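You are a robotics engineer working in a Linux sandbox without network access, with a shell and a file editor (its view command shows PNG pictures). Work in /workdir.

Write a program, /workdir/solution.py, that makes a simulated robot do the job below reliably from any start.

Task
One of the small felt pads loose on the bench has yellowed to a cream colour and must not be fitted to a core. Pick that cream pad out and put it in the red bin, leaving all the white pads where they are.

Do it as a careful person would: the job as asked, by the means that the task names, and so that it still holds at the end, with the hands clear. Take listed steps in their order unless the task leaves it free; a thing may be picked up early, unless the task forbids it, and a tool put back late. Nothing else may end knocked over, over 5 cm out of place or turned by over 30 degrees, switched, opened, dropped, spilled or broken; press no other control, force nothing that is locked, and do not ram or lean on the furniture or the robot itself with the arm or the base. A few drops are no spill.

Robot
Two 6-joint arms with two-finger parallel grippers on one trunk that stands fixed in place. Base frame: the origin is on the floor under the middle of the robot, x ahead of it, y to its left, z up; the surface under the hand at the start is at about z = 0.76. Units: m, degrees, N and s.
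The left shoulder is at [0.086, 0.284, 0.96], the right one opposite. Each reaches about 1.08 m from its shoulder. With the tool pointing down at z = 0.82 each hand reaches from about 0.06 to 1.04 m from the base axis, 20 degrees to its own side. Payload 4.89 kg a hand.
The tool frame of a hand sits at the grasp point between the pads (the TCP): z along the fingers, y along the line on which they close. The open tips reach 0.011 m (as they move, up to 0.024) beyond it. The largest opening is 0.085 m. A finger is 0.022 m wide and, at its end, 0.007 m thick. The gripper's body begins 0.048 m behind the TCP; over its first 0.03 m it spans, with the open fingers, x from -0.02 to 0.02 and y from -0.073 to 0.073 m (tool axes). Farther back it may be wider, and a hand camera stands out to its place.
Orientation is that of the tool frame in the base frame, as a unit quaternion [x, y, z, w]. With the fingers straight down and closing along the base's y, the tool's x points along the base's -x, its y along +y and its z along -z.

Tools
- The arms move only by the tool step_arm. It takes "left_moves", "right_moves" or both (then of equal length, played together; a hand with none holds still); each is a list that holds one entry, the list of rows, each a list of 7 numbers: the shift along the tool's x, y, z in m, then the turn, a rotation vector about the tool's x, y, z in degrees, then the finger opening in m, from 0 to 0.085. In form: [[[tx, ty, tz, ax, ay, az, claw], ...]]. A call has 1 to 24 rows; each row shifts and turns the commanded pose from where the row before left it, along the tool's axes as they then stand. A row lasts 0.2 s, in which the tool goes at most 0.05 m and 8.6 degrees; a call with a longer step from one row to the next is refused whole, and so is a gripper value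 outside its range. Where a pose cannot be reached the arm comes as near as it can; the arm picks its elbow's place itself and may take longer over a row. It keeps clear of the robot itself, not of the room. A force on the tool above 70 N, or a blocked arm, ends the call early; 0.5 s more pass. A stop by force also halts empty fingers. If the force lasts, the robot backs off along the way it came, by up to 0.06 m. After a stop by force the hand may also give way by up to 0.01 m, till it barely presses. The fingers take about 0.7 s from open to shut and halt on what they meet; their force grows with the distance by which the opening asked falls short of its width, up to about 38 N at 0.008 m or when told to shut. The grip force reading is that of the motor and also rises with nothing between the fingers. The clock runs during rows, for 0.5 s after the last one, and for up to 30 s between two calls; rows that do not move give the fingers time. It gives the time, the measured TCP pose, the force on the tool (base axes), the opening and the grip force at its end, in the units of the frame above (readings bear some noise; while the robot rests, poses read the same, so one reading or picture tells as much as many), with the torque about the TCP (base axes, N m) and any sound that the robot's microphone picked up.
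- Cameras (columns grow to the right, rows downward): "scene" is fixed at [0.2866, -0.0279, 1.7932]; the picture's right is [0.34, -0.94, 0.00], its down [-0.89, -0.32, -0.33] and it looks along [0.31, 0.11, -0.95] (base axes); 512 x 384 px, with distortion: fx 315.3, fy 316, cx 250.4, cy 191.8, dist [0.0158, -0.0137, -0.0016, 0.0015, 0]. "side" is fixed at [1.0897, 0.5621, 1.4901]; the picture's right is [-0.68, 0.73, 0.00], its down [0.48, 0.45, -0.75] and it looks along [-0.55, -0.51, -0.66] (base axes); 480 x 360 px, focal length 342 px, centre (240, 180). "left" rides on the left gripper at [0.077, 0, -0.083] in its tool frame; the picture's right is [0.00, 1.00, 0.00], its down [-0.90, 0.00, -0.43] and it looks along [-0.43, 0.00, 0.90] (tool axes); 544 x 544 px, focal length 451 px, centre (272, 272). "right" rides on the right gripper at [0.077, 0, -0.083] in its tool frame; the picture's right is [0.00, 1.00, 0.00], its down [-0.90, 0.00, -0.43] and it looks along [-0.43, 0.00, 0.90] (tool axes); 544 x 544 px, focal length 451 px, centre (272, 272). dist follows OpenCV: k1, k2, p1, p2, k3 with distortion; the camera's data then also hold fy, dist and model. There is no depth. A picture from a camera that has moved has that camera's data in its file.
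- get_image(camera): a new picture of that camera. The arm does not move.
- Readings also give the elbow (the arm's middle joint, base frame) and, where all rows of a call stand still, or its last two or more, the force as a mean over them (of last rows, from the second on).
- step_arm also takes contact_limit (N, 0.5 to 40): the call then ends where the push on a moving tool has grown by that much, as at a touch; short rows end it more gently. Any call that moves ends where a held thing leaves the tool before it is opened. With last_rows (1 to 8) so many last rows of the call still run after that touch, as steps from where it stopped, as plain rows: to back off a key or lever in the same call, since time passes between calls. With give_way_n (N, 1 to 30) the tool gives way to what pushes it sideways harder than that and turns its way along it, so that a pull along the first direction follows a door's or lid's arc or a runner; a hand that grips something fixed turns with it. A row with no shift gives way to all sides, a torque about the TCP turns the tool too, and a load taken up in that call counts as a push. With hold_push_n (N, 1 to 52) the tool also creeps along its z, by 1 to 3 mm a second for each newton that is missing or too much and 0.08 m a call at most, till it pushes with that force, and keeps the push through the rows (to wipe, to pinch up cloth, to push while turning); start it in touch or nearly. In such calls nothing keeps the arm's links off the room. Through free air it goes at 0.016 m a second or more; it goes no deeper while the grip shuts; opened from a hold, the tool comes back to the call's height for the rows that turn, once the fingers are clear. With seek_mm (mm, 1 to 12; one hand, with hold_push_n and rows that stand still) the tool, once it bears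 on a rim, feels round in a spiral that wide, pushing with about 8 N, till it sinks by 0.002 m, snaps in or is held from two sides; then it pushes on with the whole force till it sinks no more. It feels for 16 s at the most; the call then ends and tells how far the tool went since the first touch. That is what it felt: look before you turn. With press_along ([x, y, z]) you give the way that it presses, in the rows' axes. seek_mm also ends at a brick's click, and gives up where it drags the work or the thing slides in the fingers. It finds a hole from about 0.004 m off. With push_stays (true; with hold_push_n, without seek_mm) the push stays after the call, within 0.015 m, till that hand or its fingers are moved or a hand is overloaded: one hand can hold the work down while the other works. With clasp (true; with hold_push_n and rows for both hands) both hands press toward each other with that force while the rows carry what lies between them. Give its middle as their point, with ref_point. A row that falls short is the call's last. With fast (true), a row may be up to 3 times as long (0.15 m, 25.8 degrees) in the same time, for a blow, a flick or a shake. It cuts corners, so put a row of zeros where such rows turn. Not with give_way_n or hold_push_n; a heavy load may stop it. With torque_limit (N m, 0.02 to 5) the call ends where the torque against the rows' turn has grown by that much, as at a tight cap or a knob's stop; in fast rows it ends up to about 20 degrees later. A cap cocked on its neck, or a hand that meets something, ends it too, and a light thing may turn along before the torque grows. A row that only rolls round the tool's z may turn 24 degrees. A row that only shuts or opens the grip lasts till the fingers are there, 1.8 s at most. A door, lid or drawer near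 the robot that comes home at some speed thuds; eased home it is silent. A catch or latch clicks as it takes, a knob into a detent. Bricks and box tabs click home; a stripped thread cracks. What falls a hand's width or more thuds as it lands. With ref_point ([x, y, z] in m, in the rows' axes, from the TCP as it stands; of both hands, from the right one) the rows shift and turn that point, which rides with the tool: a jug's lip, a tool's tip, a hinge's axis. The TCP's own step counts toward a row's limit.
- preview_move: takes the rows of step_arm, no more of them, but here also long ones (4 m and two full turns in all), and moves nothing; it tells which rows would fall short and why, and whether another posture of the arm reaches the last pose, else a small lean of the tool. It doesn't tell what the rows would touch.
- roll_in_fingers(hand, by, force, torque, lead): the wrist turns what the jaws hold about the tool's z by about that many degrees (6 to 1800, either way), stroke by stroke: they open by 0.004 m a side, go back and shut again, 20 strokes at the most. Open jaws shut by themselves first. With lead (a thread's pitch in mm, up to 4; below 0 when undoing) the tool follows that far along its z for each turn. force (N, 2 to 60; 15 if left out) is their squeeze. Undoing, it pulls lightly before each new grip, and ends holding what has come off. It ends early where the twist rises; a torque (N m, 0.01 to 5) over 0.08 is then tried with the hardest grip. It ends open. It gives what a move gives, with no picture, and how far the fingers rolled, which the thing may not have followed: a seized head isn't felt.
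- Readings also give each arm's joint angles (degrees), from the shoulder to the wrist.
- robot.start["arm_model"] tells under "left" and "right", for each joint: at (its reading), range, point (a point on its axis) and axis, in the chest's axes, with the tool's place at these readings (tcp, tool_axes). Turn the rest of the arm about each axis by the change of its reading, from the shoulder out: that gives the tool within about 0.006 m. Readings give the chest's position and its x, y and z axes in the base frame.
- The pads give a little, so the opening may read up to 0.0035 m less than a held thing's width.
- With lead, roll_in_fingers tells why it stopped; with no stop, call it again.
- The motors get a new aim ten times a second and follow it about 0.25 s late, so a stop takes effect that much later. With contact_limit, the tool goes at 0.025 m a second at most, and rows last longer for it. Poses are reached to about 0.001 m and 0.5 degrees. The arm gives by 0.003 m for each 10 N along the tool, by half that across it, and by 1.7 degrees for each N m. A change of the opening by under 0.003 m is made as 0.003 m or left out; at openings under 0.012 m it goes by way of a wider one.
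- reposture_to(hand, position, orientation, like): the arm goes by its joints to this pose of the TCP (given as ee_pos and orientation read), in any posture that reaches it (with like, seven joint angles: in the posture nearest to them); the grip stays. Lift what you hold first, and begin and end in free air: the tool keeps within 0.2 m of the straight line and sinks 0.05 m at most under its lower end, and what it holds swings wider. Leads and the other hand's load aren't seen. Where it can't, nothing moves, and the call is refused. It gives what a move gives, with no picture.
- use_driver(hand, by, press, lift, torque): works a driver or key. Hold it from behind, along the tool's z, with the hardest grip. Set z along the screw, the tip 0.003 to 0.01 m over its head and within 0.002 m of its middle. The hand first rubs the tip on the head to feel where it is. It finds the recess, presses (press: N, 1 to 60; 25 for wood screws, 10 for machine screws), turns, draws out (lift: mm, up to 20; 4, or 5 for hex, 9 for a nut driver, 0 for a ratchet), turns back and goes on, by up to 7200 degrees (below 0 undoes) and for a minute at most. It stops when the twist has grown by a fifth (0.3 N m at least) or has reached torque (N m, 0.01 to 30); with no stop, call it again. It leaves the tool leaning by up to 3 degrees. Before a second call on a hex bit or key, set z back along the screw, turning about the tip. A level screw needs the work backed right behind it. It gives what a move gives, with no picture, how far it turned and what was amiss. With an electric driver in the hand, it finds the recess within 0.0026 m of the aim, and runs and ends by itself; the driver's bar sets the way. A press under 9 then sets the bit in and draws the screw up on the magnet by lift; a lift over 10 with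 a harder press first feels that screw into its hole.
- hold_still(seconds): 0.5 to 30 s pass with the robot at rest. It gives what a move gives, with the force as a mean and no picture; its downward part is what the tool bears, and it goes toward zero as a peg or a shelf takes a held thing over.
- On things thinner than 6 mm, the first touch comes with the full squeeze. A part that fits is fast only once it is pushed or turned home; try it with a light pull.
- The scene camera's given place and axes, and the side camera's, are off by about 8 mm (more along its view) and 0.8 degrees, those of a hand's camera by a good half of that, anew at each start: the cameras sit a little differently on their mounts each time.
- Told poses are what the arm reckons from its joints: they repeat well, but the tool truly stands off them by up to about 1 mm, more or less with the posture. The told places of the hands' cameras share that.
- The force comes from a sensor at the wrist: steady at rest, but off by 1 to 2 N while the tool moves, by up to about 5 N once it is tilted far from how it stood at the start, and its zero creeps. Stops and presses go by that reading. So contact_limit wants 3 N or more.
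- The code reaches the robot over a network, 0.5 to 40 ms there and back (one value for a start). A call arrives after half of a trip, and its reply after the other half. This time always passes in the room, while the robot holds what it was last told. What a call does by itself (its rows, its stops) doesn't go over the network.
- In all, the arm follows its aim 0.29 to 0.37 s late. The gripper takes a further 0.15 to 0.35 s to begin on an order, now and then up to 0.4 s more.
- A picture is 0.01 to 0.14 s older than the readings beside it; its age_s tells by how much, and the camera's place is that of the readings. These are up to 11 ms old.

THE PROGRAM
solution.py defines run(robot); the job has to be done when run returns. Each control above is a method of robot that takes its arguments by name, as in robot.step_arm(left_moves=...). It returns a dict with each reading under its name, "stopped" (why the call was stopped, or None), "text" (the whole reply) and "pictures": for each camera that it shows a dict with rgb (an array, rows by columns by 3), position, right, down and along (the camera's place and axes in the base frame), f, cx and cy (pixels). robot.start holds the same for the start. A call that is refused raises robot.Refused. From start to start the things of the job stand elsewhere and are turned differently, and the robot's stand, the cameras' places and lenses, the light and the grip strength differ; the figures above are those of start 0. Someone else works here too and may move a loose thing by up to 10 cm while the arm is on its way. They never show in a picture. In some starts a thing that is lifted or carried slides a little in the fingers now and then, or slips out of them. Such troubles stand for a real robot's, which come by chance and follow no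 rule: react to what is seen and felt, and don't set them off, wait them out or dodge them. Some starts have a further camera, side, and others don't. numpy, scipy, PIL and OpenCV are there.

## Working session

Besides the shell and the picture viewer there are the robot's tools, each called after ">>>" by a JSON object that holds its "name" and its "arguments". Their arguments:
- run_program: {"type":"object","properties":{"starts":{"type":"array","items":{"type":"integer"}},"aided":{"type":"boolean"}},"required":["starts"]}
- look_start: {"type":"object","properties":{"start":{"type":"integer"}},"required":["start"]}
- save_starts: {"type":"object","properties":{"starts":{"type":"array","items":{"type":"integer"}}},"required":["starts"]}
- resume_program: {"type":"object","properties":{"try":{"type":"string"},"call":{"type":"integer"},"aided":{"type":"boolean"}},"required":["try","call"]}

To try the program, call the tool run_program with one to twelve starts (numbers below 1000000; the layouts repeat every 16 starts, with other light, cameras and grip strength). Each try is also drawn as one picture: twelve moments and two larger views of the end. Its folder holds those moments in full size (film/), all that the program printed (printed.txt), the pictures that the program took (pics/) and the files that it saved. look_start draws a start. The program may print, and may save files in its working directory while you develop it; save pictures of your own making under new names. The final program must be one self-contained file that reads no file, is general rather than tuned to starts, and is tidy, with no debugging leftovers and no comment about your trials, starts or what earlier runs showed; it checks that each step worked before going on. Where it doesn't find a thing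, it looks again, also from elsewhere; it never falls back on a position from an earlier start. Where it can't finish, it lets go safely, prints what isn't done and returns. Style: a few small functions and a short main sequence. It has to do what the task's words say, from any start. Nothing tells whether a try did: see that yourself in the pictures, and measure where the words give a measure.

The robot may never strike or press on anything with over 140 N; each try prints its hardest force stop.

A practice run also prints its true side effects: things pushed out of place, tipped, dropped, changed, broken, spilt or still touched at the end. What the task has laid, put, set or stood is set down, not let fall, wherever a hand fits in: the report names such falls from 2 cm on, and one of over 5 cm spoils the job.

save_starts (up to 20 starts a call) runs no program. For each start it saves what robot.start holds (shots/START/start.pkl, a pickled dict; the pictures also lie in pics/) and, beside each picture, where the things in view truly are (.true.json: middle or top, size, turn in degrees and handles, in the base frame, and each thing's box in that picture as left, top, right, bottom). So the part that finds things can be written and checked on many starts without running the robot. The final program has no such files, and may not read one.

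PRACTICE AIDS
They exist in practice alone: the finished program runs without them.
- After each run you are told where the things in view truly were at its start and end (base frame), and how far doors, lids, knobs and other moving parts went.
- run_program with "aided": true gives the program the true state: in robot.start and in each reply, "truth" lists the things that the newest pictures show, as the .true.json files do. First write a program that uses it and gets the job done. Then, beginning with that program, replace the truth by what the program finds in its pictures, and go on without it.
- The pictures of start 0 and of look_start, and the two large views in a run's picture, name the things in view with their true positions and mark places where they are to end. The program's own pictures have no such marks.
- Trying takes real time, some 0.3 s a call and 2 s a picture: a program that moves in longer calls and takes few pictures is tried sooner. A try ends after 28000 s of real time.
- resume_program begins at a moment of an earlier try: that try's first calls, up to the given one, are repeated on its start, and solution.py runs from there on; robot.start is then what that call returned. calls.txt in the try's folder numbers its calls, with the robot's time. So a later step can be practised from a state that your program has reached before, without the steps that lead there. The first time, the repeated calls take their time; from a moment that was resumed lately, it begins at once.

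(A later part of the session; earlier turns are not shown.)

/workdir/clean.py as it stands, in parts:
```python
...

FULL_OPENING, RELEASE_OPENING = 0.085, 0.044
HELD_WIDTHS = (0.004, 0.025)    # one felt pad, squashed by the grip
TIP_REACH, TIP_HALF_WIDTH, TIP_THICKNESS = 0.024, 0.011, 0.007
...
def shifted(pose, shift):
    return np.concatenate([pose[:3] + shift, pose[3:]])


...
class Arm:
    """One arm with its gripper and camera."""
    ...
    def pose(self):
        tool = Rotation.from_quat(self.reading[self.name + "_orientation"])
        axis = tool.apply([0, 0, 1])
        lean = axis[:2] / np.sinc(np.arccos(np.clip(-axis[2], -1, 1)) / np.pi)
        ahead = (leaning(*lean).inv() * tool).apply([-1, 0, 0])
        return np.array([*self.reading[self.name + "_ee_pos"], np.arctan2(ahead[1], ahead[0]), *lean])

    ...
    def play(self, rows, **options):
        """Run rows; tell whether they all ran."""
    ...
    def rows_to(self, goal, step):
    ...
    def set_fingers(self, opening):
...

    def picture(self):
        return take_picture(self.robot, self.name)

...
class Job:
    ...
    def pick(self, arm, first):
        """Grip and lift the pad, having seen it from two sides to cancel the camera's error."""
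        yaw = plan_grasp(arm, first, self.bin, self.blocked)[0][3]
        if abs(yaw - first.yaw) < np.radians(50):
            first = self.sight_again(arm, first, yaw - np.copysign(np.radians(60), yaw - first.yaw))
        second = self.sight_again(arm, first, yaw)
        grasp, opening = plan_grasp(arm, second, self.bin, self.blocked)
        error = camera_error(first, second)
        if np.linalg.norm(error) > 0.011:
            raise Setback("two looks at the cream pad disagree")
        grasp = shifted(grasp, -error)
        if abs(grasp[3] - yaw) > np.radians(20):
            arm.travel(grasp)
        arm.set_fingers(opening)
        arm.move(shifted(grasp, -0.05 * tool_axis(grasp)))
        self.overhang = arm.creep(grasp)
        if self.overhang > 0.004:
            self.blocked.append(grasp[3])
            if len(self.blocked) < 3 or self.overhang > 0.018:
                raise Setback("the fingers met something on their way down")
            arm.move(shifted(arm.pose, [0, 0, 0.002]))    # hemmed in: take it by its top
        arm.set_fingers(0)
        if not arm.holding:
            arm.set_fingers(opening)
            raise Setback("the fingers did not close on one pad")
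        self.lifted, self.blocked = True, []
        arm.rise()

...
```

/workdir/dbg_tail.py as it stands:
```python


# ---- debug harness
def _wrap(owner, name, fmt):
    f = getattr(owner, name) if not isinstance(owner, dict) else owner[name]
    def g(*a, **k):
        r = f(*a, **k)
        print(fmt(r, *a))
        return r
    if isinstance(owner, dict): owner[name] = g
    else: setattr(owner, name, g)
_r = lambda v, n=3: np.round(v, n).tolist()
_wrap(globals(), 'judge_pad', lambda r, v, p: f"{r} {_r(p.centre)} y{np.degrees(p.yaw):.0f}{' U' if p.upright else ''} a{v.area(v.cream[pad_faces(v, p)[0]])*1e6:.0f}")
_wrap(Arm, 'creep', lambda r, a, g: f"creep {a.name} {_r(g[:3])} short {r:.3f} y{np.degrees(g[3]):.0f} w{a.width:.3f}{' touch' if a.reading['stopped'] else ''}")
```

>>> {"name": "run_program", "arguments": {"starts": [1600,1617,1634,1651,1668,1685,1702,1719,1736,1753,1770,1787]}}

```text
start 1600: the program ran to its end; ended at 48 s after 27 calls; force stops 0; side effects: none; picture: runs/020_start1600/film.png
truly, at the start (base frame, m): reservoir pad middle [0.912, 0.246, 0.769], turned -119.0 degrees; reject bin middle [0.507, -0.175, 0.802], turned -52.0 degrees; bench scale middle [0.71, -0.43, 0.769], turned -90.0 degrees; reservoir pad middle [0.74, 0.24, 0.769], turned -90.0 degrees; reservoir pad middle [0.75, 0.29, 0.775], turned -90.0 degrees; reservoir pad middle [0.752, 0.182, 0.769], turned 35.0 degrees; bench scale tare button middle [0.624, -0.485, 0.779], slid to -0.0 (shut 0.0, open 0.002); reservoir pad middle [0.75, 0.13, 0.769], turned -90.0 degrees; reservoir pad middle [0.788, 0.217, 0.769], turned 100.0 degrees; reservoir pad middle [0.76, 0.08, 0.769], turned -90.0 degrees; reservoir pad middle [0.74, 0.02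, 0.769], turned -90.0 degrees; reservoir pad middle [0.805, 0.168, 0.769], turned 60.0 degrees
truly, at the end (base frame, m): reservoir pad middle [0.505, -0.177, 0.772], turned 127.0 degrees; reject bin middle [0.507, -0.175, 0.802], turned -52.0 degrees; bench scale tare button middle [0.624, -0.485, 0.779], slid to -0.0 (shut 0.0, open 0.002); batch card middle [0.66, -0.63, 0.761], turned -86.0 degrees
truly, parts that move: bench scale tare button slides from 0 (shut) to 2 (open) mm: -0 at the start, -0 to -0 on the way, -0 at the end
The cream pad is in the red bin.

start 1617: the program ran to its end; ended at 53 s after 28 calls; force stops 0; side effects: none; picture: runs/020_start1617/film.png
truly, at the start (base frame, m): reservoir pad middle [0.862, 0.247, 0.769], turned -119.0 degrees; reject bin middle [0.737, -0.215, 0.802], turned -108.0 degrees; reservoir pad middle [0.7, 0.29, 0.775], turned -90.0 degrees; reservoir pad middle [0.69, 0.24, 0.769], turned -90.0 degrees; reservoir pad middle [0.702, 0.182, 0.769], turned 35.0 degrees; reservoir pad middle [0.738, 0.217, 0.769], turned 100.0 degrees; reservoir pad middle [0.7, 0.13, 0.769], turned -90.0 degrees; reservoir pad middle [0.762, 0.276, 0.769], turned -46.0 degrees; reservoir pad middle [0.755, 0.168, 0.769], turned 60.0 degrees; reservoir pad middle [0.779, 0.305, 0.769], turned -30.0 degrees; wick sleeve middle [0.748, 0.411, 0.773], turned -104.0 degrees; reservoir pad middle [0.785, 0.208, 0.769], turned 20.0 degrees; reservoir pad middle [0.71, 0.08, 0.769], turned -90.0 degrees; reservoir pad middle [0.782, 0.342, 0.769], turned 5.0 degrees; wick sleeve middle [0.751, 0.42, 0.77], turned -105.0 degrees; reservoir pad middle [0.802, 0.267, 0.769], turned -18.0 degrees
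truly, at the end (base frame, m): reservoir pad middle [0.736, -0.214, 0.772], turned 77.0 degrees; reject bin middle [0.737, -0.215, 0.802], turned -108.0 degrees; bench scale tare button middle [0.574, -0.485, 0.779], slid to -0.0 (shut 0.0, open 0.002); batch card middle [0.61, -0.63, 0.761], turned -86.0 degrees; bench scale middle [0.66, -0.43, 0.769], turned -90.0 degrees; rubber stamp middle [0.73, -0.63, 0.799], turned -90.0 degrees
truly, parts that move: bench scale tare button slides from 0 (shut) to 2 (open) mm: -0 at the start, -0 to -0 on the way, -0 at the end
The cream pad is in the red bin.

start 1634: the program ran to its end; ended at 50 s after 27 calls; force stops 0; side effects: none; picture: runs/020_start1634/film.png
truly, at the start (base frame, m): reservoir pad middle [0.912, 0.196, 0.769], turned -119.0 degrees; reject bin middle [0.56, -0.213, 0.802], turned 164.0 degrees; bench scale middle [0.71, -0.48, 0.769], turned -90.0 degrees; bench scale tare button middle [0.624, -0.535, 0.779], slid to -0.0 (shut 0.0, open 0.002); reservoir pad middle [0.75, 0.24, 0.775], turned -90.0 degrees; reservoir pad middle [0.74, 0.19, 0.769], turned -90.0 degrees; reservoir pad middle [0.752, 0.132, 0.769], turned 35.0 degrees
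truly, at the end (base frame, m): reservoir pad middle [0.554, -0.216, 0.772], turned 143.0 degrees; reject bin middle [0.56, -0.213, 0.802], turned 164.0 degrees; bench scale tare button middle [0.624, -0.535, 0.779], slid to -0.0 (shut 0.0, open 0.002); batch card middle [0.66, -0.68, 0.761], turned -86.0 degrees; bench scale middle [0.71, -0.48, 0.769], turned -90.0 degrees
truly, parts that move: bench scale tare button slides from 0 (shut) to 2 (open) mm: -0 at the start, -0 to -0 on the way, -0 at the end
The cream pad is in the red bin.

start 1651: the program ran to its end; ended at 50 s after 27 calls; force stops 0; side effects: none; picture: runs/020_start1651/film.png
truly, at the start (base frame, m): reservoir pad middle [0.862, 0.196, 0.769], turned -119.0 degrees; reject bin middle [0.516, -0.19, 0.802], turned -73.0 degrees; bench scale middle [0.66, -0.48, 0.769], turned -90.0 degrees; bench scale tare button middle [0.574, -0.535, 0.779], slid to -0.0 (shut 0.0, open 0.002); reservoir pad middle [0.7, 0.24, 0.775], turned -90.0 degrees; lid middle [0.89, -0.48, 0.819], turned -90.0 degrees; wick sleeve middle [0.747, 0.355, 0.773], turned -102.0 degrees; reservoir pad middle [0.69, 0.19, 0.769], turned -90.0 degrees; wick sleeve middle [0.748, 0.36, 0.773], turned -104.0 degrees; wick sleeve middle [0.751, 0.369, 0.77], turned -105.0 degrees; wick sleeve middle [0.747, 0.376, 0.766], turned -14.0 degrees; wick sleeve middle [0.761, 0.364, 0.768], turned -56.0 degrees; wick sleeve middle [0.758, 0.377, 0.768], turned -23.0 degrees; wick sleeve middle [0.741, 0.401, 0.767], turned 117.0 degrees; reservoir pad middle [0.762, 0.226, 0.769], turned -46.0 degrees; wick sleeve middle [0.752, 0.377, 0.765], turned -15.0 degrees
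truly, at the end (base frame, m): reservoir pad middle [0.519, -0.195, 0.772], turned 112.0 degrees; reject bin middle [0.516, -0.19, 0.802], turned -73.0 degrees; bench scale tare button middle [0.574, -0.535, 0.779], slid to -0.0 (shut 0.0, open 0.002); batch card middle [0.61, -0.68, 0.761], turned -86.0 degrees; bench scale middle [0.66, -0.48, 0.769], turned -90.0 degrees
truly, parts that move: bench scale tare button slides from 0 (shut) to 2 (open) mm: -0 at the start, -0 to -0 on the way, -0 at the end
The cream pad is in the red bin.

start 1668: the program ran to its end; ended at 52 s after 27 calls; force stops 0; side effects: none; picture: runs/020_start1668/film.png
truly, at the start (base frame, m): reservoir pad middle [0.912, 0.196, 0.769], turned -119.0 degrees; reject bin middle [0.663, -0.18, 0.802], turned -171.0 degrees; reservoir pad middle [0.74, 0.19, 0.769], turned -90.0 degrees; reservoir pad middle [0.75, 0.24, 0.775], turned -90.0 degrees; reservoir pad middle [0.752, 0.132, 0.769], turned 35.0 degrees; reservoir pad middle [0.75, 0.08, 0.769], turned -90.0 degrees; reservoir pad middle [0.788, 0.167, 0.769], turned 100.0 degrees; reservoir pad middle [0.812, 0.226, 0.769], turned -46.0 degrees; reservoir pad middle [0.76, 0.03, 0.769], turned -90.0 degrees; reservoir pad middle [0.805, 0.118, 0.769], turned 60.0 degrees; reservoir pad middle [0.74, -0.03, 0.769], turned -90.0 degrees; reservoir pad middle [0.829, 0.255, 0.769], turned -30.0 degrees; reservoir pad middle [0.835, 0.158, 0.769], turned 20.0 degrees
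truly, at the end (base frame, m): reservoir pad middle [0.661, -0.177, 0.772], turned 165.0 degrees; reject bin middle [0.663, -0.18, 0.802], turned -171.0 degrees; bench scale tare button middle [0.624, -0.535, 0.779], slid to -0.0 (shut 0.0, open 0.002); batch card middle [0.66, -0.68, 0.761], turned -86.0 degrees; bench scale middle [0.71, -0.48, 0.769], turned -90.0 degrees
truly, parts that move: bench scale tare button slides from 0 (shut) to 2 (open) mm: -0 at the start, -0 to -0 on the way, -0 at the end
The cream pad is in the red bin.

start 1685: the program ran to its end; ended at 49 s after 27 calls; force stops 0; side effects: none; picture: runs/020_start1685/film.png
truly, at the start (base frame, m): reservoir pad middle [0.912, 0.247, 0.769], turned -119.0 degrees; reject bin middle [0.627, -0.162, 0.802], turned 147.0 degrees; reservoir pad middle [0.75, 0.29, 0.775], turned -90.0 degrees; reservoir pad middle [0.74, 0.24, 0.769], turned -90.0 degrees; reservoir pad middle [0.752, 0.182, 0.769], turned 35.0 degrees; reservoir pad middle [0.788, 0.217, 0.769], turned 100.0 degrees; wick sleeve middle [0.797, 0.406, 0.773], turned -102.0 degrees; reservoir pad middle [0.812, 0.276, 0.769], turned -46.0 degrees; wick sleeve middle [0.798, 0.411, 0.773], turned -104.0 degrees; wick sleeve middle [0.787, 0.431, 0.767], turned -20.0 degrees; reservoir pad middle [0.75, 0.13, 0.769], turned -90.0 degrees; wick sleeve middle [0.801, 0.42, 0.77], turned -105.0 degrees; wick sleeve middle [0.791, 0.429, 0.767], turned -20.0 degrees; reservoir pad middle [0.829, 0.305, 0.769], turned -30.0 degrees; wick sleeve middle [0.782, 0.444, 0.765], turned -6.0 degrees; reservoir pad middle [0.832, 0.342, 0.769], turned 5.0 degrees
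truly, at the end (base frame, m): reservoir pad middle [0.634, -0.165, 0.772], turned 150.0 degrees; reject bin middle [0.627, -0.162, 0.802], turned 147.0 degrees; bench scale tare button middle [0.624, -0.485, 0.779], slid to -0.0 (shut 0.0, open 0.002); batch card middle [0.66, -0.63, 0.761], turned -86.0 degrees
truly, parts that move: bench scale tare button slides from 0 (shut) to 2 (open) mm: -0 at the start, -0 to -0 on the way, -0 at the end
The cream pad is in the red bin.

start 1702: the program ran to its end; ended at 49 s after 27 calls; force stops 0; side effects: none; picture: runs/020_start1702/film.png
truly, at the start (base frame, m): reservoir pad middle [0.912, 0.246, 0.769], turned -119.0 degrees; reject bin middle [0.626, -0.146, 0.802], turned 130.0 degrees; bench scale middle [0.71, -0.43, 0.769], turned -90.0 degrees; bench scale tare button middle [0.624, -0.485, 0.779], slid to -0.0 (shut 0.0, open 0.002); reservoir pad middle [0.74, 0.02, 0.769], turned -90.0 degrees; reservoir pad middle [0.8, 0.03, 0.769], turned 70.0 degrees; lid middle [0.94, -0.43, 0.819], turned -90.0 degrees; reservoir pad middle [0.74, 0.24, 0.769], turned -90.0 degrees; reservoir pad middle [0.76, 0.08, 0.769], turned -90.0 degrees; reservoir pad middle [0.75, 0.29, 0.775], turned -90.0 degrees; reservoir pad middle [0.752, 0.182, 0.769], turned 35.0 degrees; reservoir pad middle [0.75, 0.13, 0.769], turned -90.0 degrees
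truly, at the end (base frame, m): reservoir pad middle [0.617, -0.145, 0.772], turned 135.0 degrees; reject bin middle [0.626, -0.146, 0.802], turned 130.0 degrees; bench scale tare button middle [0.624, -0.485, 0.779], slid to -0.0 (shut 0.0, open 0.002); batch card middle [0.66, -0.63, 0.761], turned -86.0 degrees
truly, parts that move: bench scale tare button slides from 0 (shut) to 2 (open) mm: -0 at the start, -0 to -0 on the way, -0 at the end
The cream pad is in the red bin.

start 1719: the program ran to its end; ended at 94 s after 52 calls; force stops 0; side effects: none; picture: runs/020_start1719/film.png
truly, at the start (base frame, m): reservoir pad middle [0.912, 0.246, 0.769], turned -119.0 degrees; reject bin middle [0.831, -0.134, 0.802], turned -82.0 degrees; reservoir pad middle [0.74, 0.24, 0.769], turned -90.0 degrees; reservoir pad middle [0.75, 0.29, 0.775], turned -90.0 degrees; reservoir pad middle [0.752, 0.182, 0.769], turned 35.0 degrees; reservoir pad middle [0.75, 0.13, 0.769], turned -90.0 degrees; reservoir pad middle [0.788, 0.217, 0.769], turned 100.0 degrees; reservoir pad middle [0.812, 0.276, 0.769], turned -46.0 degrees; reservoir pad middle [0.805, 0.168, 0.769], turned 60.0 degrees; reservoir pad middle [0.76, 0.08, 0.769], turned -90.0 degrees; reservoir pad middle [0.835, 0.208, 0.769], turned 20.0 degrees; reservoir pad middle [0.829, 0.305, 0.769], turned -30.0 degrees; reservoir pad middle [0.818, 0.115, 0.769], turned 130.0 degrees; wick sleeve middle [0.793, 0.398, 0.769], turned -87.0 degrees; wick sleeve middle [0.797, 0.405, 0.773], turned -102.0 degrees; reservoir pad middle [0.74, 0.02, 0.769], turned -90.0 degrees
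truly, at the end (base frame, m): reservoir pad middle [0.832, -0.134, 0.772], turned -84.0 degrees; reject bin middle [0.831, -0.134, 0.802], turned -82.0 degrees; bench scale tare button middle [0.624, -0.485, 0.779], slid to -0.0 (shut 0.0, open 0.002); batch card middle [0.66, -0.63, 0.761], turned -86.0 degrees
truly, parts that move: bench scale tare button slides from 0 (shut) to 2 (open) mm: -0 at the start, -0 to -0 on the way, -0 at the end
The cream pad is in the red bin.

start 1736: the program ran to its end; ended at 52 s after 27 calls; force stops 0; side effects: none; picture: runs/020_start1736/film.png
truly, at the start (base frame, m): reservoir pad middle [0.912, 0.197, 0.769], turned -119.0 degrees; reject bin middle [0.569, -0.171, 0.802], turned 147.0 degrees; reservoir pad middle [0.74, 0.19, 0.769], turned -90.0 degrees; reservoir pad middle [0.75, 0.24, 0.775], turned -90.0 degrees; reservoir pad middle [0.752, 0.132, 0.769], turned 35.0 degrees; reservoir pad middle [0.75, 0.08, 0.769], turned -90.0 degrees; reservoir pad middle [0.788, 0.167, 0.769], turned 100.0 degrees
truly, at the end (base frame, m): reservoir pad middle [0.576, -0.172, 0.772], turned 146.0 degrees; reject bin middle [0.569, -0.171, 0.802], turned 147.0 degrees; bench scale tare button middle [0.624, -0.535, 0.779], slid to -0.0 (shut 0.0, open 0.002); batch card middle [0.66, -0.68, 0.761], turned -86.0 degrees; bench scale middle [0.71, -0.48, 0.769], turned -90.0 degrees
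truly, parts that move: bench scale tare button slides from 0 (shut) to 2 (open) mm: -0 at the start, -0 to -0 on the way, -0 at the end
The cream pad is in the red bin.

start 1753: the program ran to its end; ended at 88 s after 50 calls; force stops 0; side effects: none; picture: runs/020_start1753/film.png
truly, at the start (base frame, m): reservoir pad middle [0.912, 0.246, 0.769], turned -119.0 degrees; reject bin middle [0.882, -0.181, 0.802], turned 175.0 degrees; reservoir pad middle [0.74, 0.02, 0.769], turned -90.0 degrees; reservoir pad middle [0.8, 0.03, 0.769], turned 70.0 degrees; bench scale middle [0.71, -0.43, 0.769], turned -90.0 degrees; reservoir pad middle [0.76, 0.08, 0.769], turned -90.0 degrees
truly, at the end (base frame, m): reservoir pad middle [0.884, -0.175, 0.772], turned -179.0 degrees; reject bin middle [0.882, -0.181, 0.802], turned 175.0 degrees; bench scale tare button middle [0.624, -0.485, 0.779], slid to -0.0 (shut 0.0, open 0.002); batch card middle [0.66, -0.63, 0.761], turned -86.0 degrees
truly, parts that move: bench scale tare button slides from 0 (shut) to 2 (open) mm: -0 at the start, -0 to -0 on the way, -0 at the end
The cream pad is in the red bin.

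start 1770: the program ran to its end; ended at 95 s after 51 calls; force stops 0; side effects: none; picture: runs/020_start1770/film.png
truly, at the start (base frame, m): reservoir pad middle [0.962, 0.197, 0.769], turned -119.0 degrees; reject bin middle [0.959, -0.222, 0.802], turned -142.0 degrees
truly, at the end (base frame, m): reservoir pad middle [0.946, -0.225, 0.772], turned -137.0 degrees; reject bin middle [0.959, -0.222, 0.802], turned -142.0 degrees; bench scale tare button middle [0.674, -0.535, 0.779], slid to -0.0 (shut 0.0, open 0.002)
truly, parts that move: bench scale tare button slides from 0 (shut) to 2 (open) mm: -0 at the start, -0 to -0 on the way, -0 at the end
The cream pad is in the red bin.

start 1787: the program ran to its end; ended at 53 s after 28 calls; force stops 1, the hardest at 70 N; side effects: none; picture: runs/020_start1787/film.png
truly, at the start (base frame, m): reservoir pad middle [0.962, 0.196, 0.769], turned -119.0 degrees; reject bin middle [0.677, -0.215, 0.802], turned 122.0 degrees; bench scale middle [0.76, -0.48, 0.769], turned -90.0 degrees; bench scale tare button middle [0.674, -0.535, 0.779], slid to -0.0 (shut 0.0, open 0.002); reservoir pad middle [0.8, 0.24, 0.775], turned -90.0 degrees; reservoir pad middle [0.79, -0.03, 0.769], turned -90.0 degrees; reservoir pad middle [0.79, 0.19, 0.769], turned -90.0 degrees; reservoir pad middle [0.802, 0.132, 0.769], turned 35.0 degrees; reservoir pad middle [0.838, 0.167, 0.769], turned 100.0 degrees; reservoir pad middle [0.8, 0.08, 0.769], turned -90.0 degrees; reservoir pad middle [0.85, -0.02, 0.769], turned 70.0 degrees; reservoir pad middle [0.862, 0.226, 0.769], turned -46.0 degrees; reservoir pad middle [0.81, 0.03, 0.769], turned -90.0 degrees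; reservoir pad middle [0.855, 0.118, 0.769], turned 60.0 degrees; reservoir pad middle [0.879, 0.255, 0.769], turned -30.0 degrees
truly, at the end (base frame, m): reservoir pad middle [0.67, -0.215, 0.772], turned 119.0 degrees; reject bin middle [0.677, -0.215, 0.802], turned 122.0 degrees; bench scale tare button middle [0.674, -0.535, 0.779], slid to -0.0 (shut 0.0, open 0.002)
truly, parts that move: bench scale tare button slides from 0 (shut) to 2 (open) mm: -0 at the start, -0 to -0 on the way, -0 at the end
The cream pad is in the red bin.
```

```bash
cd /workdir && cmp clean.py solution.py && ls runs/020_start1787 runs/020_start1787/film && cut -c1-330 runs/020_start1787/calls.txt
```

```text
runs/020_start1787:
calls.txt
film
film.png
pics
printed.txt
solution.py

runs/020_start1787/film:
00_0s.png
01_6s.png
02_6s.png
03_12s.png
04_17s.png
05_23s.png
06_23s.png
07_31s.png
08_39s.png
09_45s.png
10_52s.png
11_53s.png
1 3.1 s step_arm
2 6.2 s step_arm
3 6.3 s get_image
4 6.5 s get_image
5 11.5 s step_arm
6 11.6 s get_image
7 13.7 s step_arm
8 13.8 s get_image
9 16.8 s step_arm
10 16.8 s get_image
11 18.4 s step_arm
12 19.8 s step_arm
13 23.3 s step_arm
14 24.6 s step_arm
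15 25.6 s step_arm
16 27.1 s step_arm
17 31.1 s step_arm
18 31.1 s get_image
19 32.7 s step_arm
20 33.8 s step_arm
21 39.4 s step_arm
22 40.9 s step_arm
23 42.4 s step_arm
24 44.6 s step_arm
25 46.1 s step_arm
26 46.1 s get_image
27 51.7 s step_arm
28 52.6 s step_arm
```

View /workdir/runs/020_start1787/film.png

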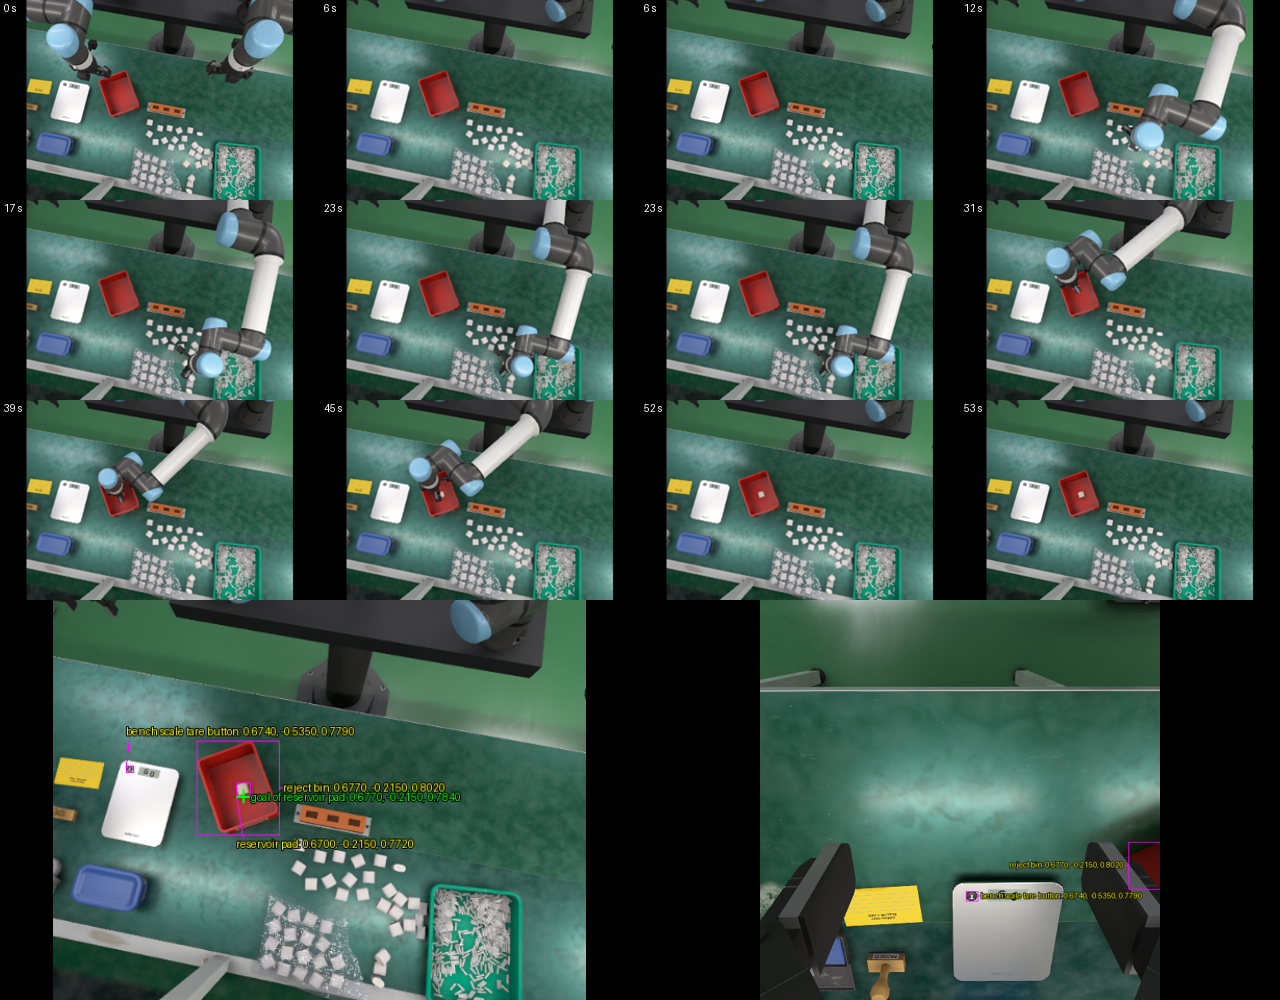

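```bash
cd /workdir && cat > force_tail.py <<'E'

_play0 = Arm.play
def _logged(self, rows, **options):
    ok = _play0(self, rows, **options)
    r = self.reading; f = np.array(r[self.name + "_ft_force"])
    if not ok or np.linalg.norm(f) > 8 or self.pose[2] < 0.81:
        print(f"t{r['time']:.1f} {self.name} n{len(rows)} open{self.opening:.3f} w{self.width:.4f} z{self.pose[2]:.4f} lean{np.degrees(np.hypot(*self.pose[4:])):.0f} F{np.round(f).tolist()} {(r['stopped'] or '')[:150]}")
    return ok
Arm.play = _logged
E
cat clean.py dbg_tail.py force_tail.py > solution.py
```

```text
(no output)
```

>>> {"name": "run_program", "arguments": {"starts": [1787]}}

```text
start 1787: the program ran to its end; ended at 53 s after 28 calls; force stops 0; side effects: none; picture: runs/021_start1787/film.png
truly, at the start (base frame, m): reservoir pad middle [0.962, 0.196, 0.769], turned -119.0 degrees; reject bin middle [0.677, -0.215, 0.802], turned 122.0 degrees; bench scale middle [0.76, -0.48, 0.769], turned -90.0 degrees; bench scale tare button middle [0.674, -0.535, 0.779], slid to -0.0 (shut 0.0, open 0.002); reservoir pad middle [0.8, 0.24, 0.775], turned -90.0 degrees; reservoir pad middle [0.79, -0.03, 0.769], turned -90.0 degrees; reservoir pad middle [0.79, 0.19, 0.769], turned -90.0 degrees; reservoir pad middle [0.802, 0.132, 0.769], turned 35.0 degrees; reservoir pad middle [0.838, 0.167, 0.769], turned 100.0 degrees; reservoir pad middle [0.8, 0.08, 0.769], turned -90.0 degrees; reservoir pad middle [0.85, -0.02, 0.769], turned 70.0 degrees; reservoir pad middle [0.862, 0.226, 0.769], turned -46.0 degrees; reservoir pad middle [0.81, 0.03, 0.769], turned -90.0 degrees; reservoir pad middle [0.855, 0.118, 0.769], turned 60.0 degrees; reservoir pad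 middle [0.879, 0.255, 0.769], turned -30.0 degrees
truly, at the end (base frame, m): reservoir pad middle [0.668, -0.212, 0.772], turned 119.0 degrees; reject bin middle [0.677, -0.215, 0.802], turned 122.0 degrees; bench scale tare button middle [0.674, -0.535, 0.779], slid to -0.0 (shut 0.0, open 0.002)
truly, parts that move: bench scale tare button slides from 0 (shut) to 2 (open) mm: -0 at the start, -0 to -0 on the way, -0 at the end
cream [0.955, 0.192, 0.769] y61 a889
cream [0.965, 0.19, 0.769] y60 a898
t23.3 left n14 open0.050 w0.0504 z0.7890 lean6 F[-1.0, -0.0, 0.0] 
creep left [0.959, 0.198, 0.79] short -0.001 y60 w0.050
t25.0 left n1 open0.000 w0.0144 z0.7890 lean6 F[-1.0, -0.0, 0.0] 
t25.9 left n1 open0.000 w0.0144 z0.7891 lean6 F[-1.0, -0.0, 0.0] 
t39.9 left n24 open0.000 w0.0144 z0.7879 lean0 F[-0.0, 0.0, 2.0] 
creep left [0.67, -0.214, 0.788] short -0.000 y-61 w0.014
t41.4 left n1 open0.044 w0.0444 z0.7879 lean0 F[-0.0, 0.0, 1.0] 
The cream pad is in the red bin.
```

```bash
cd /workdir && cat > solution.py <<'E'
def run(robot):
    s = robot.start
    print(s["stopped"]); print({k: s[k] for k in ("time", "left_ee_pos", "left_orientation", "left_ft_force", "left_torque", "left_width")})
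E
for d in runs/020_*; do echo $d $(awk 'NR>=12&&NR<=16{printf "%.1f ",$2-p}{p=$2}' $d/calls.txt); done
```

```text
runs/020_start1600 1.2 3.4 1.2 0.8 1.6
runs/020_start1617 1.3 3.5 2.0 0.9 1.7
runs/020_start1634 1.3 3.5 2.0 0.9 1.7
runs/020_start1651 1.3 3.5 1.5 1.0 1.7
runs/020_start1668 1.3 3.5 1.6 0.9 1.7
runs/020_start1685 1.2 3.5 1.9 0.8 1.7
runs/020_start1702 1.2 3.4 1.6 0.8 1.6
runs/020_start1719 1.2 3.4 1.8 0.8 1.6
runs/020_start1736 1.3 3.5 2.0 0.9 1.8
runs/020_start1753 1.2 3.4 1.9 0.8 1.6
runs/020_start1770 1.3 3.5 2.3 0.9 1.7
runs/020_start1787 1.4 3.5 1.3 1.0 1.5
```

>>> {"name": "resume_program", "arguments": {"try": "020_start1787", "call": 14}}

```text
start 1787: the program ran to its end; ended at 25 s after 0 calls; force stops 1, the hardest at 70 N; side effects: pad is still touched; picture: runs/022_start1787/film.png
truly, at the start (base frame, m): reservoir pad middle [0.962, 0.196, 0.769], turned -119.0 degrees; reject bin middle [0.677, -0.215, 0.802], turned 122.0 degrees; bench scale middle [0.76, -0.48, 0.769], turned -90.0 degrees; bench scale tare button middle [0.674, -0.535, 0.779], slid to -0.0 (shut 0.0, open 0.002); reservoir pad middle [0.8, 0.24, 0.775], turned -90.0 degrees; reservoir pad middle [0.79, -0.03, 0.769], turned -90.0 degrees; reservoir pad middle [0.79, 0.19, 0.769], turned -90.0 degrees; reservoir pad middle [0.802, 0.132, 0.769], turned 35.0 degrees; reservoir pad middle [0.838, 0.167, 0.769], turned 100.0 degrees; reservoir pad middle [0.8, 0.08, 0.769], turned -90.0 degrees; reservoir pad middle [0.85, -0.02, 0.769], turned 70.0 degrees; reservoir pad middle [0.862, 0.226, 0.769], turned -46.0 degrees; reservoir pad middle [0.81, 0.03, 0.769], turned -90.0 degrees; reservoir pad middle [0.855, 0.118, 0.769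], turned 60.0 degrees; reservoir pad middle [0.879, 0.255, 0.769], turned -30.0 degrees
truly, at the end (base frame, m): reservoir pad middle [0.963, 0.197, 0.771], turned -121.0 degrees; reject bin middle [0.677, -0.215, 0.802], turned 122.0 degrees; reservoir pad middle [0.955, 0.256, 0.769], turned -59.0 degrees; reservoir pad middle [0.902, 0.216, 0.769], turned -18.0 degrees; reservoir pad middle [0.913, 0.25, 0.769], turned -29.0 degrees; reservoir pad middle [1.027, 0.232, 0.776], turned -133.0 degrees; reservoir pad middle [0.885, 0.158, 0.769], turned 20.0 degrees; reservoir pad middle [0.938, 0.288, 0.769], turned 8.0 degrees; reservoir pad middle [0.879, 0.255, 0.769], turned -30.0 degrees; reservoir pad middle [1.056, 0.231, 0.769], turned 1.0 degrees; reservoir pad middle [0.862, 0.226, 0.769], turned -46.0 degrees; reservoir pad middle [0.896, 0.105, 0.769], turned 175.0 degrees; reservoir pad middle [0.982, 0.079, 0.769], turned 92.0 degrees; reservoir pad middle [0.882, 0.292, 0.769], turned 5.0 degrees; ribbed felt strip middle [0.921, 0.313, 0.764], turned 93.0 degrees; reservoir pad middle [1.062, 0.123, 0.77], turned 123.0 degrees
truly, parts that move: bench scale tare button slides from 0 (shut) to 2 (open) mm: -0 at the start, -0 to -0 on the way, -0 at the end
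stopped in row 1 (left hand): the force on the tool passed its limit at 70 N (the readings are from after the stop); the commanded pose is now the measured one
{'time': 24.6, 'left_ee_pos': [0.961, 0.1979, 0.7922], 'left_orientation': [-0.489, 0.87, -0.039, 0.037], 'left_ft_force': [0.0, 0.2, -0.1], 'left_torque': [-0.03, -0.01, -0.01], 'left_width': 0.0144}
```

>>> {"name": "resume_program", "arguments": {"try": "020_start1787", "call": 21}}

```text
start 1787: the program ran to its end; ended at 39 s after 0 calls; force stops 1, the hardest at 70 N; side effects: pad is still touched; picture: runs/023_start1787/film.png
truly, at the start (base frame, m): reservoir pad middle [0.962, 0.196, 0.769], turned -119.0 degrees; reject bin middle [0.677, -0.215, 0.802], turned 122.0 degrees; bench scale middle [0.76, -0.48, 0.769], turned -90.0 degrees; bench scale tare button middle [0.674, -0.535, 0.779], slid to -0.0 (shut 0.0, open 0.002); reservoir pad middle [0.8, 0.24, 0.775], turned -90.0 degrees; reservoir pad middle [0.79, -0.03, 0.769], turned -90.0 degrees; reservoir pad middle [0.79, 0.19, 0.769], turned -90.0 degrees; reservoir pad middle [0.802, 0.132, 0.769], turned 35.0 degrees; reservoir pad middle [0.838, 0.167, 0.769], turned 100.0 degrees; reservoir pad middle [0.8, 0.08, 0.769], turned -90.0 degrees; reservoir pad middle [0.85, -0.02, 0.769], turned 70.0 degrees; reservoir pad middle [0.862, 0.226, 0.769], turned -46.0 degrees; reservoir pad middle [0.81, 0.03, 0.769], turned -90.0 degrees; reservoir pad middle [0.855, 0.118, 0.769], turned 60.0 degrees; reservoir pad middle [0.879, 0.255, 0.769], turned -30.0 degrees
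truly, at the end (base frame, m): reservoir pad middle [0.67, -0.215, 0.772], turned 119.0 degrees; reject bin middle [0.677, -0.215, 0.802], turned 122.0 degrees; reservoir pad middle [0.79, -0.03, 0.769], turned -90.0 degrees; reservoir pad middle [0.85, -0.02, 0.769], turned 70.0 degrees; bench scale middle [0.76, -0.48, 0.769], turned -90.0 degrees; reservoir pad middle [0.81, 0.03, 0.769], turned -90.0 degrees; reservoir pad middle [0.885, 0.02, 0.769], turned 10.0 degrees; bench scale tare button middle [0.674, -0.535, 0.779], slid to -0.0 (shut 0.0, open 0.002); reservoir pad middle [0.8, 0.08, 0.769], turned -90.0 degrees; reservoir pad middle [0.963, -0.051, 0.769], turned 153.0 degrees; reservoir pad middle [0.868, 0.065, 0.769], turned 130.0 degrees; reservoir pad middle [0.972, -0.008, 0.769], turned 19.0 degrees; reservoir pad middle [0.802, 0.132, 0.769], turned 35.0 degrees; reservoir pad middle [1.006, -0.051, 0.769], turned 122.0 degrees; reservoir pad middle [0.855, 0.118, 0.769], turned 60.0 degrees; reservoir pad middle [0.896, 0.105, 0.769], turned 175.0 degrees
truly, parts that move: bench scale tare button slides from 0 (shut) to 2 (open) mm: -0 at the start, -0 to -0 on the way, -0 at the end
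stopped in row 24 (left hand): the force on the tool changed by as much as was asked; the commanded pose now lies on the row's line, as far along as the tool got
{'time': 39.4, 'left_ee_pos': [0.6696, -0.2143, 0.7936], 'left_orientation': [0.507, 0.862, 0.0, -0.001], 'left_ft_force': [-0.1, -0.9, 1.4], 'left_torque': [0.11, -0.03, -0.01], 'left_width': 0.0144}
```

>>> {"name": "resume_program", "arguments": {"try": "020_start1787", "call": 13}}

```text
start 1787: the program ran to its end; ended at 23 s after 0 calls; force stops 0; side effects: none; picture: runs/024_start1787/film.png
truly, at the start (base frame, m): reservoir pad middle [0.962, 0.196, 0.769], turned -119.0 degrees; reject bin middle [0.677, -0.215, 0.802], turned 122.0 degrees; bench scale middle [0.76, -0.48, 0.769], turned -90.0 degrees; bench scale tare button middle [0.674, -0.535, 0.779], slid to -0.0 (shut 0.0, open 0.002); reservoir pad middle [0.8, 0.24, 0.775], turned -90.0 degrees; reservoir pad middle [0.79, -0.03, 0.769], turned -90.0 degrees; reservoir pad middle [0.79, 0.19, 0.769], turned -90.0 degrees; reservoir pad middle [0.802, 0.132, 0.769], turned 35.0 degrees; reservoir pad middle [0.838, 0.167, 0.769], turned 100.0 degrees; reservoir pad middle [0.8, 0.08, 0.769], turned -90.0 degrees; reservoir pad middle [0.85, -0.02, 0.769], turned 70.0 degrees; reservoir pad middle [0.862, 0.226, 0.769], turned -46.0 degrees; reservoir pad middle [0.81, 0.03, 0.769], turned -90.0 degrees; reservoir pad middle [0.855, 0.118, 0.769], turned 60.0 degrees; reservoir pad middle [0.879, 0.255, 0.769], turned -30.0 degrees
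truly, at the end (base frame, m): reservoir pad middle [0.962, 0.196, 0.769], turned -119.0 degrees; reject bin middle [0.677, -0.215, 0.802], turned 122.0 degrees; reservoir pad middle [0.955, 0.256, 0.769], turned -59.0 degrees; reservoir pad middle [0.902, 0.216, 0.769], turned -18.0 degrees; reservoir pad middle [0.913, 0.25, 0.769], turned -29.0 degrees; reservoir pad middle [1.027, 0.232, 0.776], turned -133.0 degrees; reservoir pad middle [0.885, 0.158, 0.769], turned 20.0 degrees; reservoir pad middle [0.938, 0.288, 0.769], turned 8.0 degrees; reservoir pad middle [0.879, 0.255, 0.769], turned -30.0 degrees; reservoir pad middle [1.056, 0.231, 0.769], turned 1.0 degrees; reservoir pad middle [0.862, 0.226, 0.769], turned -46.0 degrees; reservoir pad middle [0.896, 0.105, 0.769], turned 175.0 degrees; reservoir pad middle [0.982, 0.079, 0.769], turned 92.0 degrees; reservoir pad middle [0.882, 0.292, 0.769], turned 5.0 degrees; ribbed felt strip middle [0.921, 0.313, 0.764], turned 93.0 degrees; reservoir pad middle [0.838, 0.167, 0.769], turned 100.0 degrees
truly, parts that move: bench scale tare button slides from 0 (shut) to 2 (open) mm: -0 at the start, -0 to -0 on the way, -0 at the end
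None
{'time': 23.3, 'left_ee_pos': [0.96, 0.1978, 0.7907], 'left_orientation': [-0.489, 0.87, -0.04, 0.037], 'left_ft_force': [-0.7, -0.4, 0.1], 'left_torque': [0.06, -0.11, 0.02], 'left_width': 0.0504}
```

```bash
cd /workdir && ls runs/022_start1787/film runs/022_start1787/pics runs/024_start1787/pics 2>/dev/null; grep -l "force" -r runs/*/printed.txt | head
```

```text
runs/022_start1787/film:
00_0s.png
01_0s.png
02_6s.png
03_6s.png
04_12s.png
05_12s.png
06_17s.png
07_17s.png
08_23s.png
09_23s.png
10_25s.png
11_25s.png
runs/002_start0/printed.txt
runs/002_start11/printed.txt
runs/003_start10/printed.txt
runs/003_start13/printed.txt
runs/003_start15/printed.txt
runs/003_start2/printed.txt
runs/003_start22/printed.txt
runs/003_start24/printed.txt
runs/003_start3/printed.txt
runs/003_start4/printed.txt
```

```bash
cd /workdir && cat > solution.py <<'E'
def run(robot):
    def go(row, tag):
        s = robot.step_arm(left_moves=[row])
        print(tag, s["stopped"], s["left_ee_pos"][2], s["left_ft_force"], s["left_width"], s["left_finger_force"])
    Z = [0] * 6
    for i in range(4):
        go([Z + [0.0]], "plain")
        z = robot.hold_still(seconds=0.5)["left_ee_pos"][2]
        go([Z + [0.05]], " open")
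        go([[0, 0, z - 0.7907, 0, 0, 0, 0.05], Z + [0.05]], " back")
    for i in range(3):
        go([Z + [0.022]], "light")
        go([[0, 0, -0.004, 0, 0, 0, 0.022], Z + [0.022]], " lift")
        go([Z + [0.0]], " full")
        go([[0, 0, 0.004, 0, 0, 0, 0], Z + [0]], " down")
        go([Z + [0.05]], " open")
E
```

```text
(no output)
```

>>> {"name": "resume_program", "arguments": {"try": "020_start1787", "call": 13}}

```text
start 1787: the program ran to its end; ended at 69 s after 31 calls; force stops 1, the hardest at 70 N; side effects: none; picture: runs/025_start1787/film.png
truly, at the start (base frame, m): reservoir pad middle [0.962, 0.196, 0.769], turned -119.0 degrees; reject bin middle [0.677, -0.215, 0.802], turned 122.0 degrees; bench scale middle [0.76, -0.48, 0.769], turned -90.0 degrees; bench scale tare button middle [0.674, -0.535, 0.779], slid to -0.0 (shut 0.0, open 0.002); reservoir pad middle [0.8, 0.24, 0.775], turned -90.0 degrees; reservoir pad middle [0.79, -0.03, 0.769], turned -90.0 degrees; reservoir pad middle [0.79, 0.19, 0.769], turned -90.0 degrees; reservoir pad middle [0.802, 0.132, 0.769], turned 35.0 degrees; reservoir pad middle [0.838, 0.167, 0.769], turned 100.0 degrees; reservoir pad middle [0.8, 0.08, 0.769], turned -90.0 degrees; reservoir pad middle [0.85, -0.02, 0.769], turned 70.0 degrees; reservoir pad middle [0.862, 0.226, 0.769], turned -46.0 degrees; reservoir pad middle [0.81, 0.03, 0.769], turned -90.0 degrees; reservoir pad middle [0.855, 0.118, 0.769], turned 60.0 degrees; reservoir pad middle [0.879, 0.255, 0.769], turned -30.0 degrees
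truly, at the end (base frame, m): reservoir pad middle [0.952, 0.18, 0.769], turned -127.0 degrees; reject bin middle [0.677, -0.215, 0.802], turned 122.0 degrees; reservoir pad middle [0.955, 0.256, 0.769], turned -59.0 degrees; reservoir pad middle [0.902, 0.216, 0.769], turned -18.0 degrees; reservoir pad middle [0.913, 0.25, 0.769], turned -29.0 degrees; reservoir pad middle [1.027, 0.232, 0.776], turned -133.0 degrees; reservoir pad middle [0.885, 0.158, 0.769], turned 20.0 degrees; reservoir pad middle [0.938, 0.288, 0.769], turned 8.0 degrees; reservoir pad middle [0.879, 0.255, 0.769], turned -30.0 degrees; reservoir pad middle [1.056, 0.231, 0.769], turned 1.0 degrees; reservoir pad middle [0.862, 0.226, 0.769], turned -46.0 degrees; reservoir pad middle [0.896, 0.105, 0.769], turned 175.0 degrees; reservoir pad middle [0.982, 0.079, 0.769], turned 92.0 degrees; reservoir pad middle [0.882, 0.292, 0.769], turned 5.0 degrees; ribbed felt strip middle [0.921, 0.313, 0.764], turned 93.0 degrees; reservoir pad middle [0.838, 0.167, 0.769], turned 100.0 degrees
truly, parts that move: bench scale tare button slides from 0 (shut) to 2 (open) mm: -0 at the start, -0 to -0 on the way, -0 at the end
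plain stopped in row 1 (left hand): the force on the tool passed its limit at 70 N (the readings are from after the stop); the commanded pose is now the measured one 0.7921 [0.0, 0.2, -0.1] 0.0144 39.1
 open None 0.793 [-0.2, 0.1, -0.1] 0.0504 0.1
 back None 0.7907 [-0.4, 0.1, 0.0] 0.0504 0.1
plain None 0.7907 [-0.6, 0.2, 0.1] 0.0144 39.1
 open None 0.7907 [-0.5, 0.2, 0.2] 0.0504 0.0
 back None 0.7907 [-0.5, 0.1, 0.0] 0.0504 0.0
plain None 0.7918 [-1.0, 0.0, 2.3] 0.0148 38.6
 open None 0.7906 [-0.4, -0.3, 0.4] 0.0496 0.1
 back None 0.7895 [-0.7, 0.1, 0.3] 0.0496 0.1
plain None 0.7895 [-0.6, 0.0, 0.2] 0.0144 38.8
 open None 0.7895 [-0.6, 0.2, 0.3] 0.0504 0.1
 back None 0.7905 [-0.6, 0.2, 0.0] 0.0504 0.1
light None 0.7906 [0.0, 0.6, 0.0] 0.0232 4.0
 lift None 0.7943 [-0.2, -0.4, 0.0] 0.0232 3.4
 full None 0.7947 [-0.3, -0.1, 0.1] 0.0152 33.1
 down None 0.7946 [-1.2, 0.1, 6.1] 0.0152 33.6
 open None 0.7947 [-0.3, 0.0, -0.1] 0.05 0.1
light None 0.7948 [-0.4, -0.2, 0.4] 0.0232 3.1
 lift None 0.7948 [-0.2, -0.1, 0.2] 0.0232 3.9
 full None 0.7958 [-0.2, -0.1, 2.7] 0.0148 33.1
 down None 0.7955 [-1.4, 1.0, 7.9] 0.0148 33.1
 open None 0.7956 [-0.7, 0.0, -0.1] 0.0496 0.0
light None 0.7959 [-0.5, 0.0, 0.5] 0.0232 3.6
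 lift None 0.7958 [0.9, 0.7, 2.5] 0.0232 3.3
 full None 0.7957 [-0.6, 0.3, 2.8] 0.0148 38.1
 down None 0.7953 [-2.0, 1.0, 8.5] 0.0148 38.0
 open None 0.7954 [-1.0, 0.0, 0.0] 0.0504 0.1
```

```bash
cd /workdir && cat > solution.py <<'E'
def run(robot):
    def go(row, tag):
        s = robot.step_arm(left_moves=[row])
        print(tag, s["stopped"], s["left_ee_pos"][2], s["left_ft_force"], s["left_width"], s["left_finger_force"])
    Z = [0] * 6
    go([Z + [0.022]], "light")
    go([[0, 0, -0.004, 0, 0, 0, 0.022], Z + [0.022]], " lift")
    go([Z + [0.0]], " full")
    go([Z + [0.0]], " full")
    go([[0, 0, -0.03, 0, 0, 0, 0], Z + [0]], " up")
E
python - <<'E'
s=open('clean.py').read()
def rep(a,b):
    global s
    assert s.count(a)==1,a
    s=s.replace(a,b)
rep('''FULL_OPENING, RELEASE_OPENING = 0.085, 0.044
''','''FULL_OPENING, RELEASE_OPENING, LIGHT_GRIP_OPENING = 0.085, 0.044, 0.022
''')
rep('''    def picture(self):
''','''    def grip(self):
        """Ease the pad up in a light grip first, so that the full squeeze cannot press it down."""
        self.opening = LIGHT_GRIP_OPENING
        self.play([[0, 0, 0, 0, 0, 0, self.opening]])
        self.play(self.rows_to(shifted(self.pose, [0, 0, 0.004]), 0.005))
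        self.set_fingers(0)

    def picture(self):
''')
rep('''        arm.set_fingers(0)
        if not arm.holding:
            arm.set_fingers(opening)
''','''        arm.grip()
        if not arm.holding:
            arm.set_fingers(opening)
''')
open('clean.py','w').write(s)
E
```

```text
(no output)
```

>>> {"name": "resume_program", "arguments": {"try": "020_start1787", "call": 13}}

```text
start 1787: the program ran to its end; ended at 30 s after 5 calls; force stops 0; side effects: pad is still touched; picture: runs/026_start1787/film.png
truly, at the start (base frame, m): reservoir pad middle [0.962, 0.196, 0.769], turned -119.0 degrees; reject bin middle [0.677, -0.215, 0.802], turned 122.0 degrees; bench scale middle [0.76, -0.48, 0.769], turned -90.0 degrees; bench scale tare button middle [0.674, -0.535, 0.779], slid to -0.0 (shut 0.0, open 0.002); reservoir pad middle [0.8, 0.24, 0.775], turned -90.0 degrees; reservoir pad middle [0.79, -0.03, 0.769], turned -90.0 degrees; reservoir pad middle [0.79, 0.19, 0.769], turned -90.0 degrees; reservoir pad middle [0.802, 0.132, 0.769], turned 35.0 degrees; reservoir pad middle [0.838, 0.167, 0.769], turned 100.0 degrees; reservoir pad middle [0.8, 0.08, 0.769], turned -90.0 degrees; reservoir pad middle [0.85, -0.02, 0.769], turned 70.0 degrees; reservoir pad middle [0.862, 0.226, 0.769], turned -46.0 degrees; reservoir pad middle [0.81, 0.03, 0.769], turned -90.0 degrees; reservoir pad middle [0.855, 0.118, 0.769], turned 60.0 degrees; reservoir pad middle [0.879, 0.255, 0.769], turned -30.0 degrees
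truly, at the end (base frame, m): reservoir pad middle [0.958, 0.197, 0.8], turned -121.0 degrees; reject bin middle [0.677, -0.215, 0.802], turned 122.0 degrees; reservoir pad middle [0.902, 0.216, 0.769], turned -18.0 degrees; reservoir pad middle [0.955, 0.256, 0.769], turned -59.0 degrees; reservoir pad middle [0.913, 0.25, 0.769], turned -29.0 degrees; reservoir pad middle [1.027, 0.232, 0.776], turned -133.0 degrees; reservoir pad middle [0.885, 0.158, 0.769], turned 20.0 degrees; reservoir pad middle [0.938, 0.288, 0.769], turned 8.0 degrees; reservoir pad middle [0.879, 0.255, 0.769], turned -30.0 degrees; reservoir pad middle [0.862, 0.226, 0.769], turned -46.0 degrees; reservoir pad middle [1.056, 0.231, 0.769], turned 1.0 degrees; reservoir pad middle [0.896, 0.105, 0.769], turned 175.0 degrees; reservoir pad middle [0.882, 0.292, 0.769], turned 5.0 degrees; reservoir pad middle [0.982, 0.079, 0.769], turned 92.0 degrees; ribbed felt strip middle [0.921, 0.313, 0.764], turned 93.0 degrees; reservoir pad middle [0.838, 0.167, 0.769], turned 100.0 degrees
truly, parts that move: bench scale tare button slides from 0 (shut) to 2 (open) mm: -0 at the start, -0 to -0 on the way, -0 at the end
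light None 0.7904 [-0.2, -0.3, 0.2] 0.0228 2.7
 lift stopped in row 1 (left hand): the held thing left the tool; the commanded pose is now the measured one 0.7938 [-0.2, -0.6, 0.2] 0.0232 4.1
 full None 0.7938 [-0.2, -0.6, 0.0] 0.0144 37.1
 full None 0.7938 [-0.1, -0.7, 0.0] 0.0144 36.6
 up None 0.823 [-0.4, 0.2, 0.0] 0.0144 36.6
```

```bash
cd /workdir && sed -i 's/0\.022/0.017/g' solution.py && cat solution.py | head -8
```

```text
def run(robot):
    def go(row, tag):
        s = robot.step_arm(left_moves=[row])
        print(tag, s["stopped"], s["left_ee_pos"][2], s["left_ft_force"], s["left_width"], s["left_finger_force"])
    Z = [0] * 6
    go([Z + [0.017]], "light")
    go([[0, 0, -0.004, 0, 0, 0, 0.017], Z + [0.017]], " lift")
    go([Z + [0.0]], " full")
```

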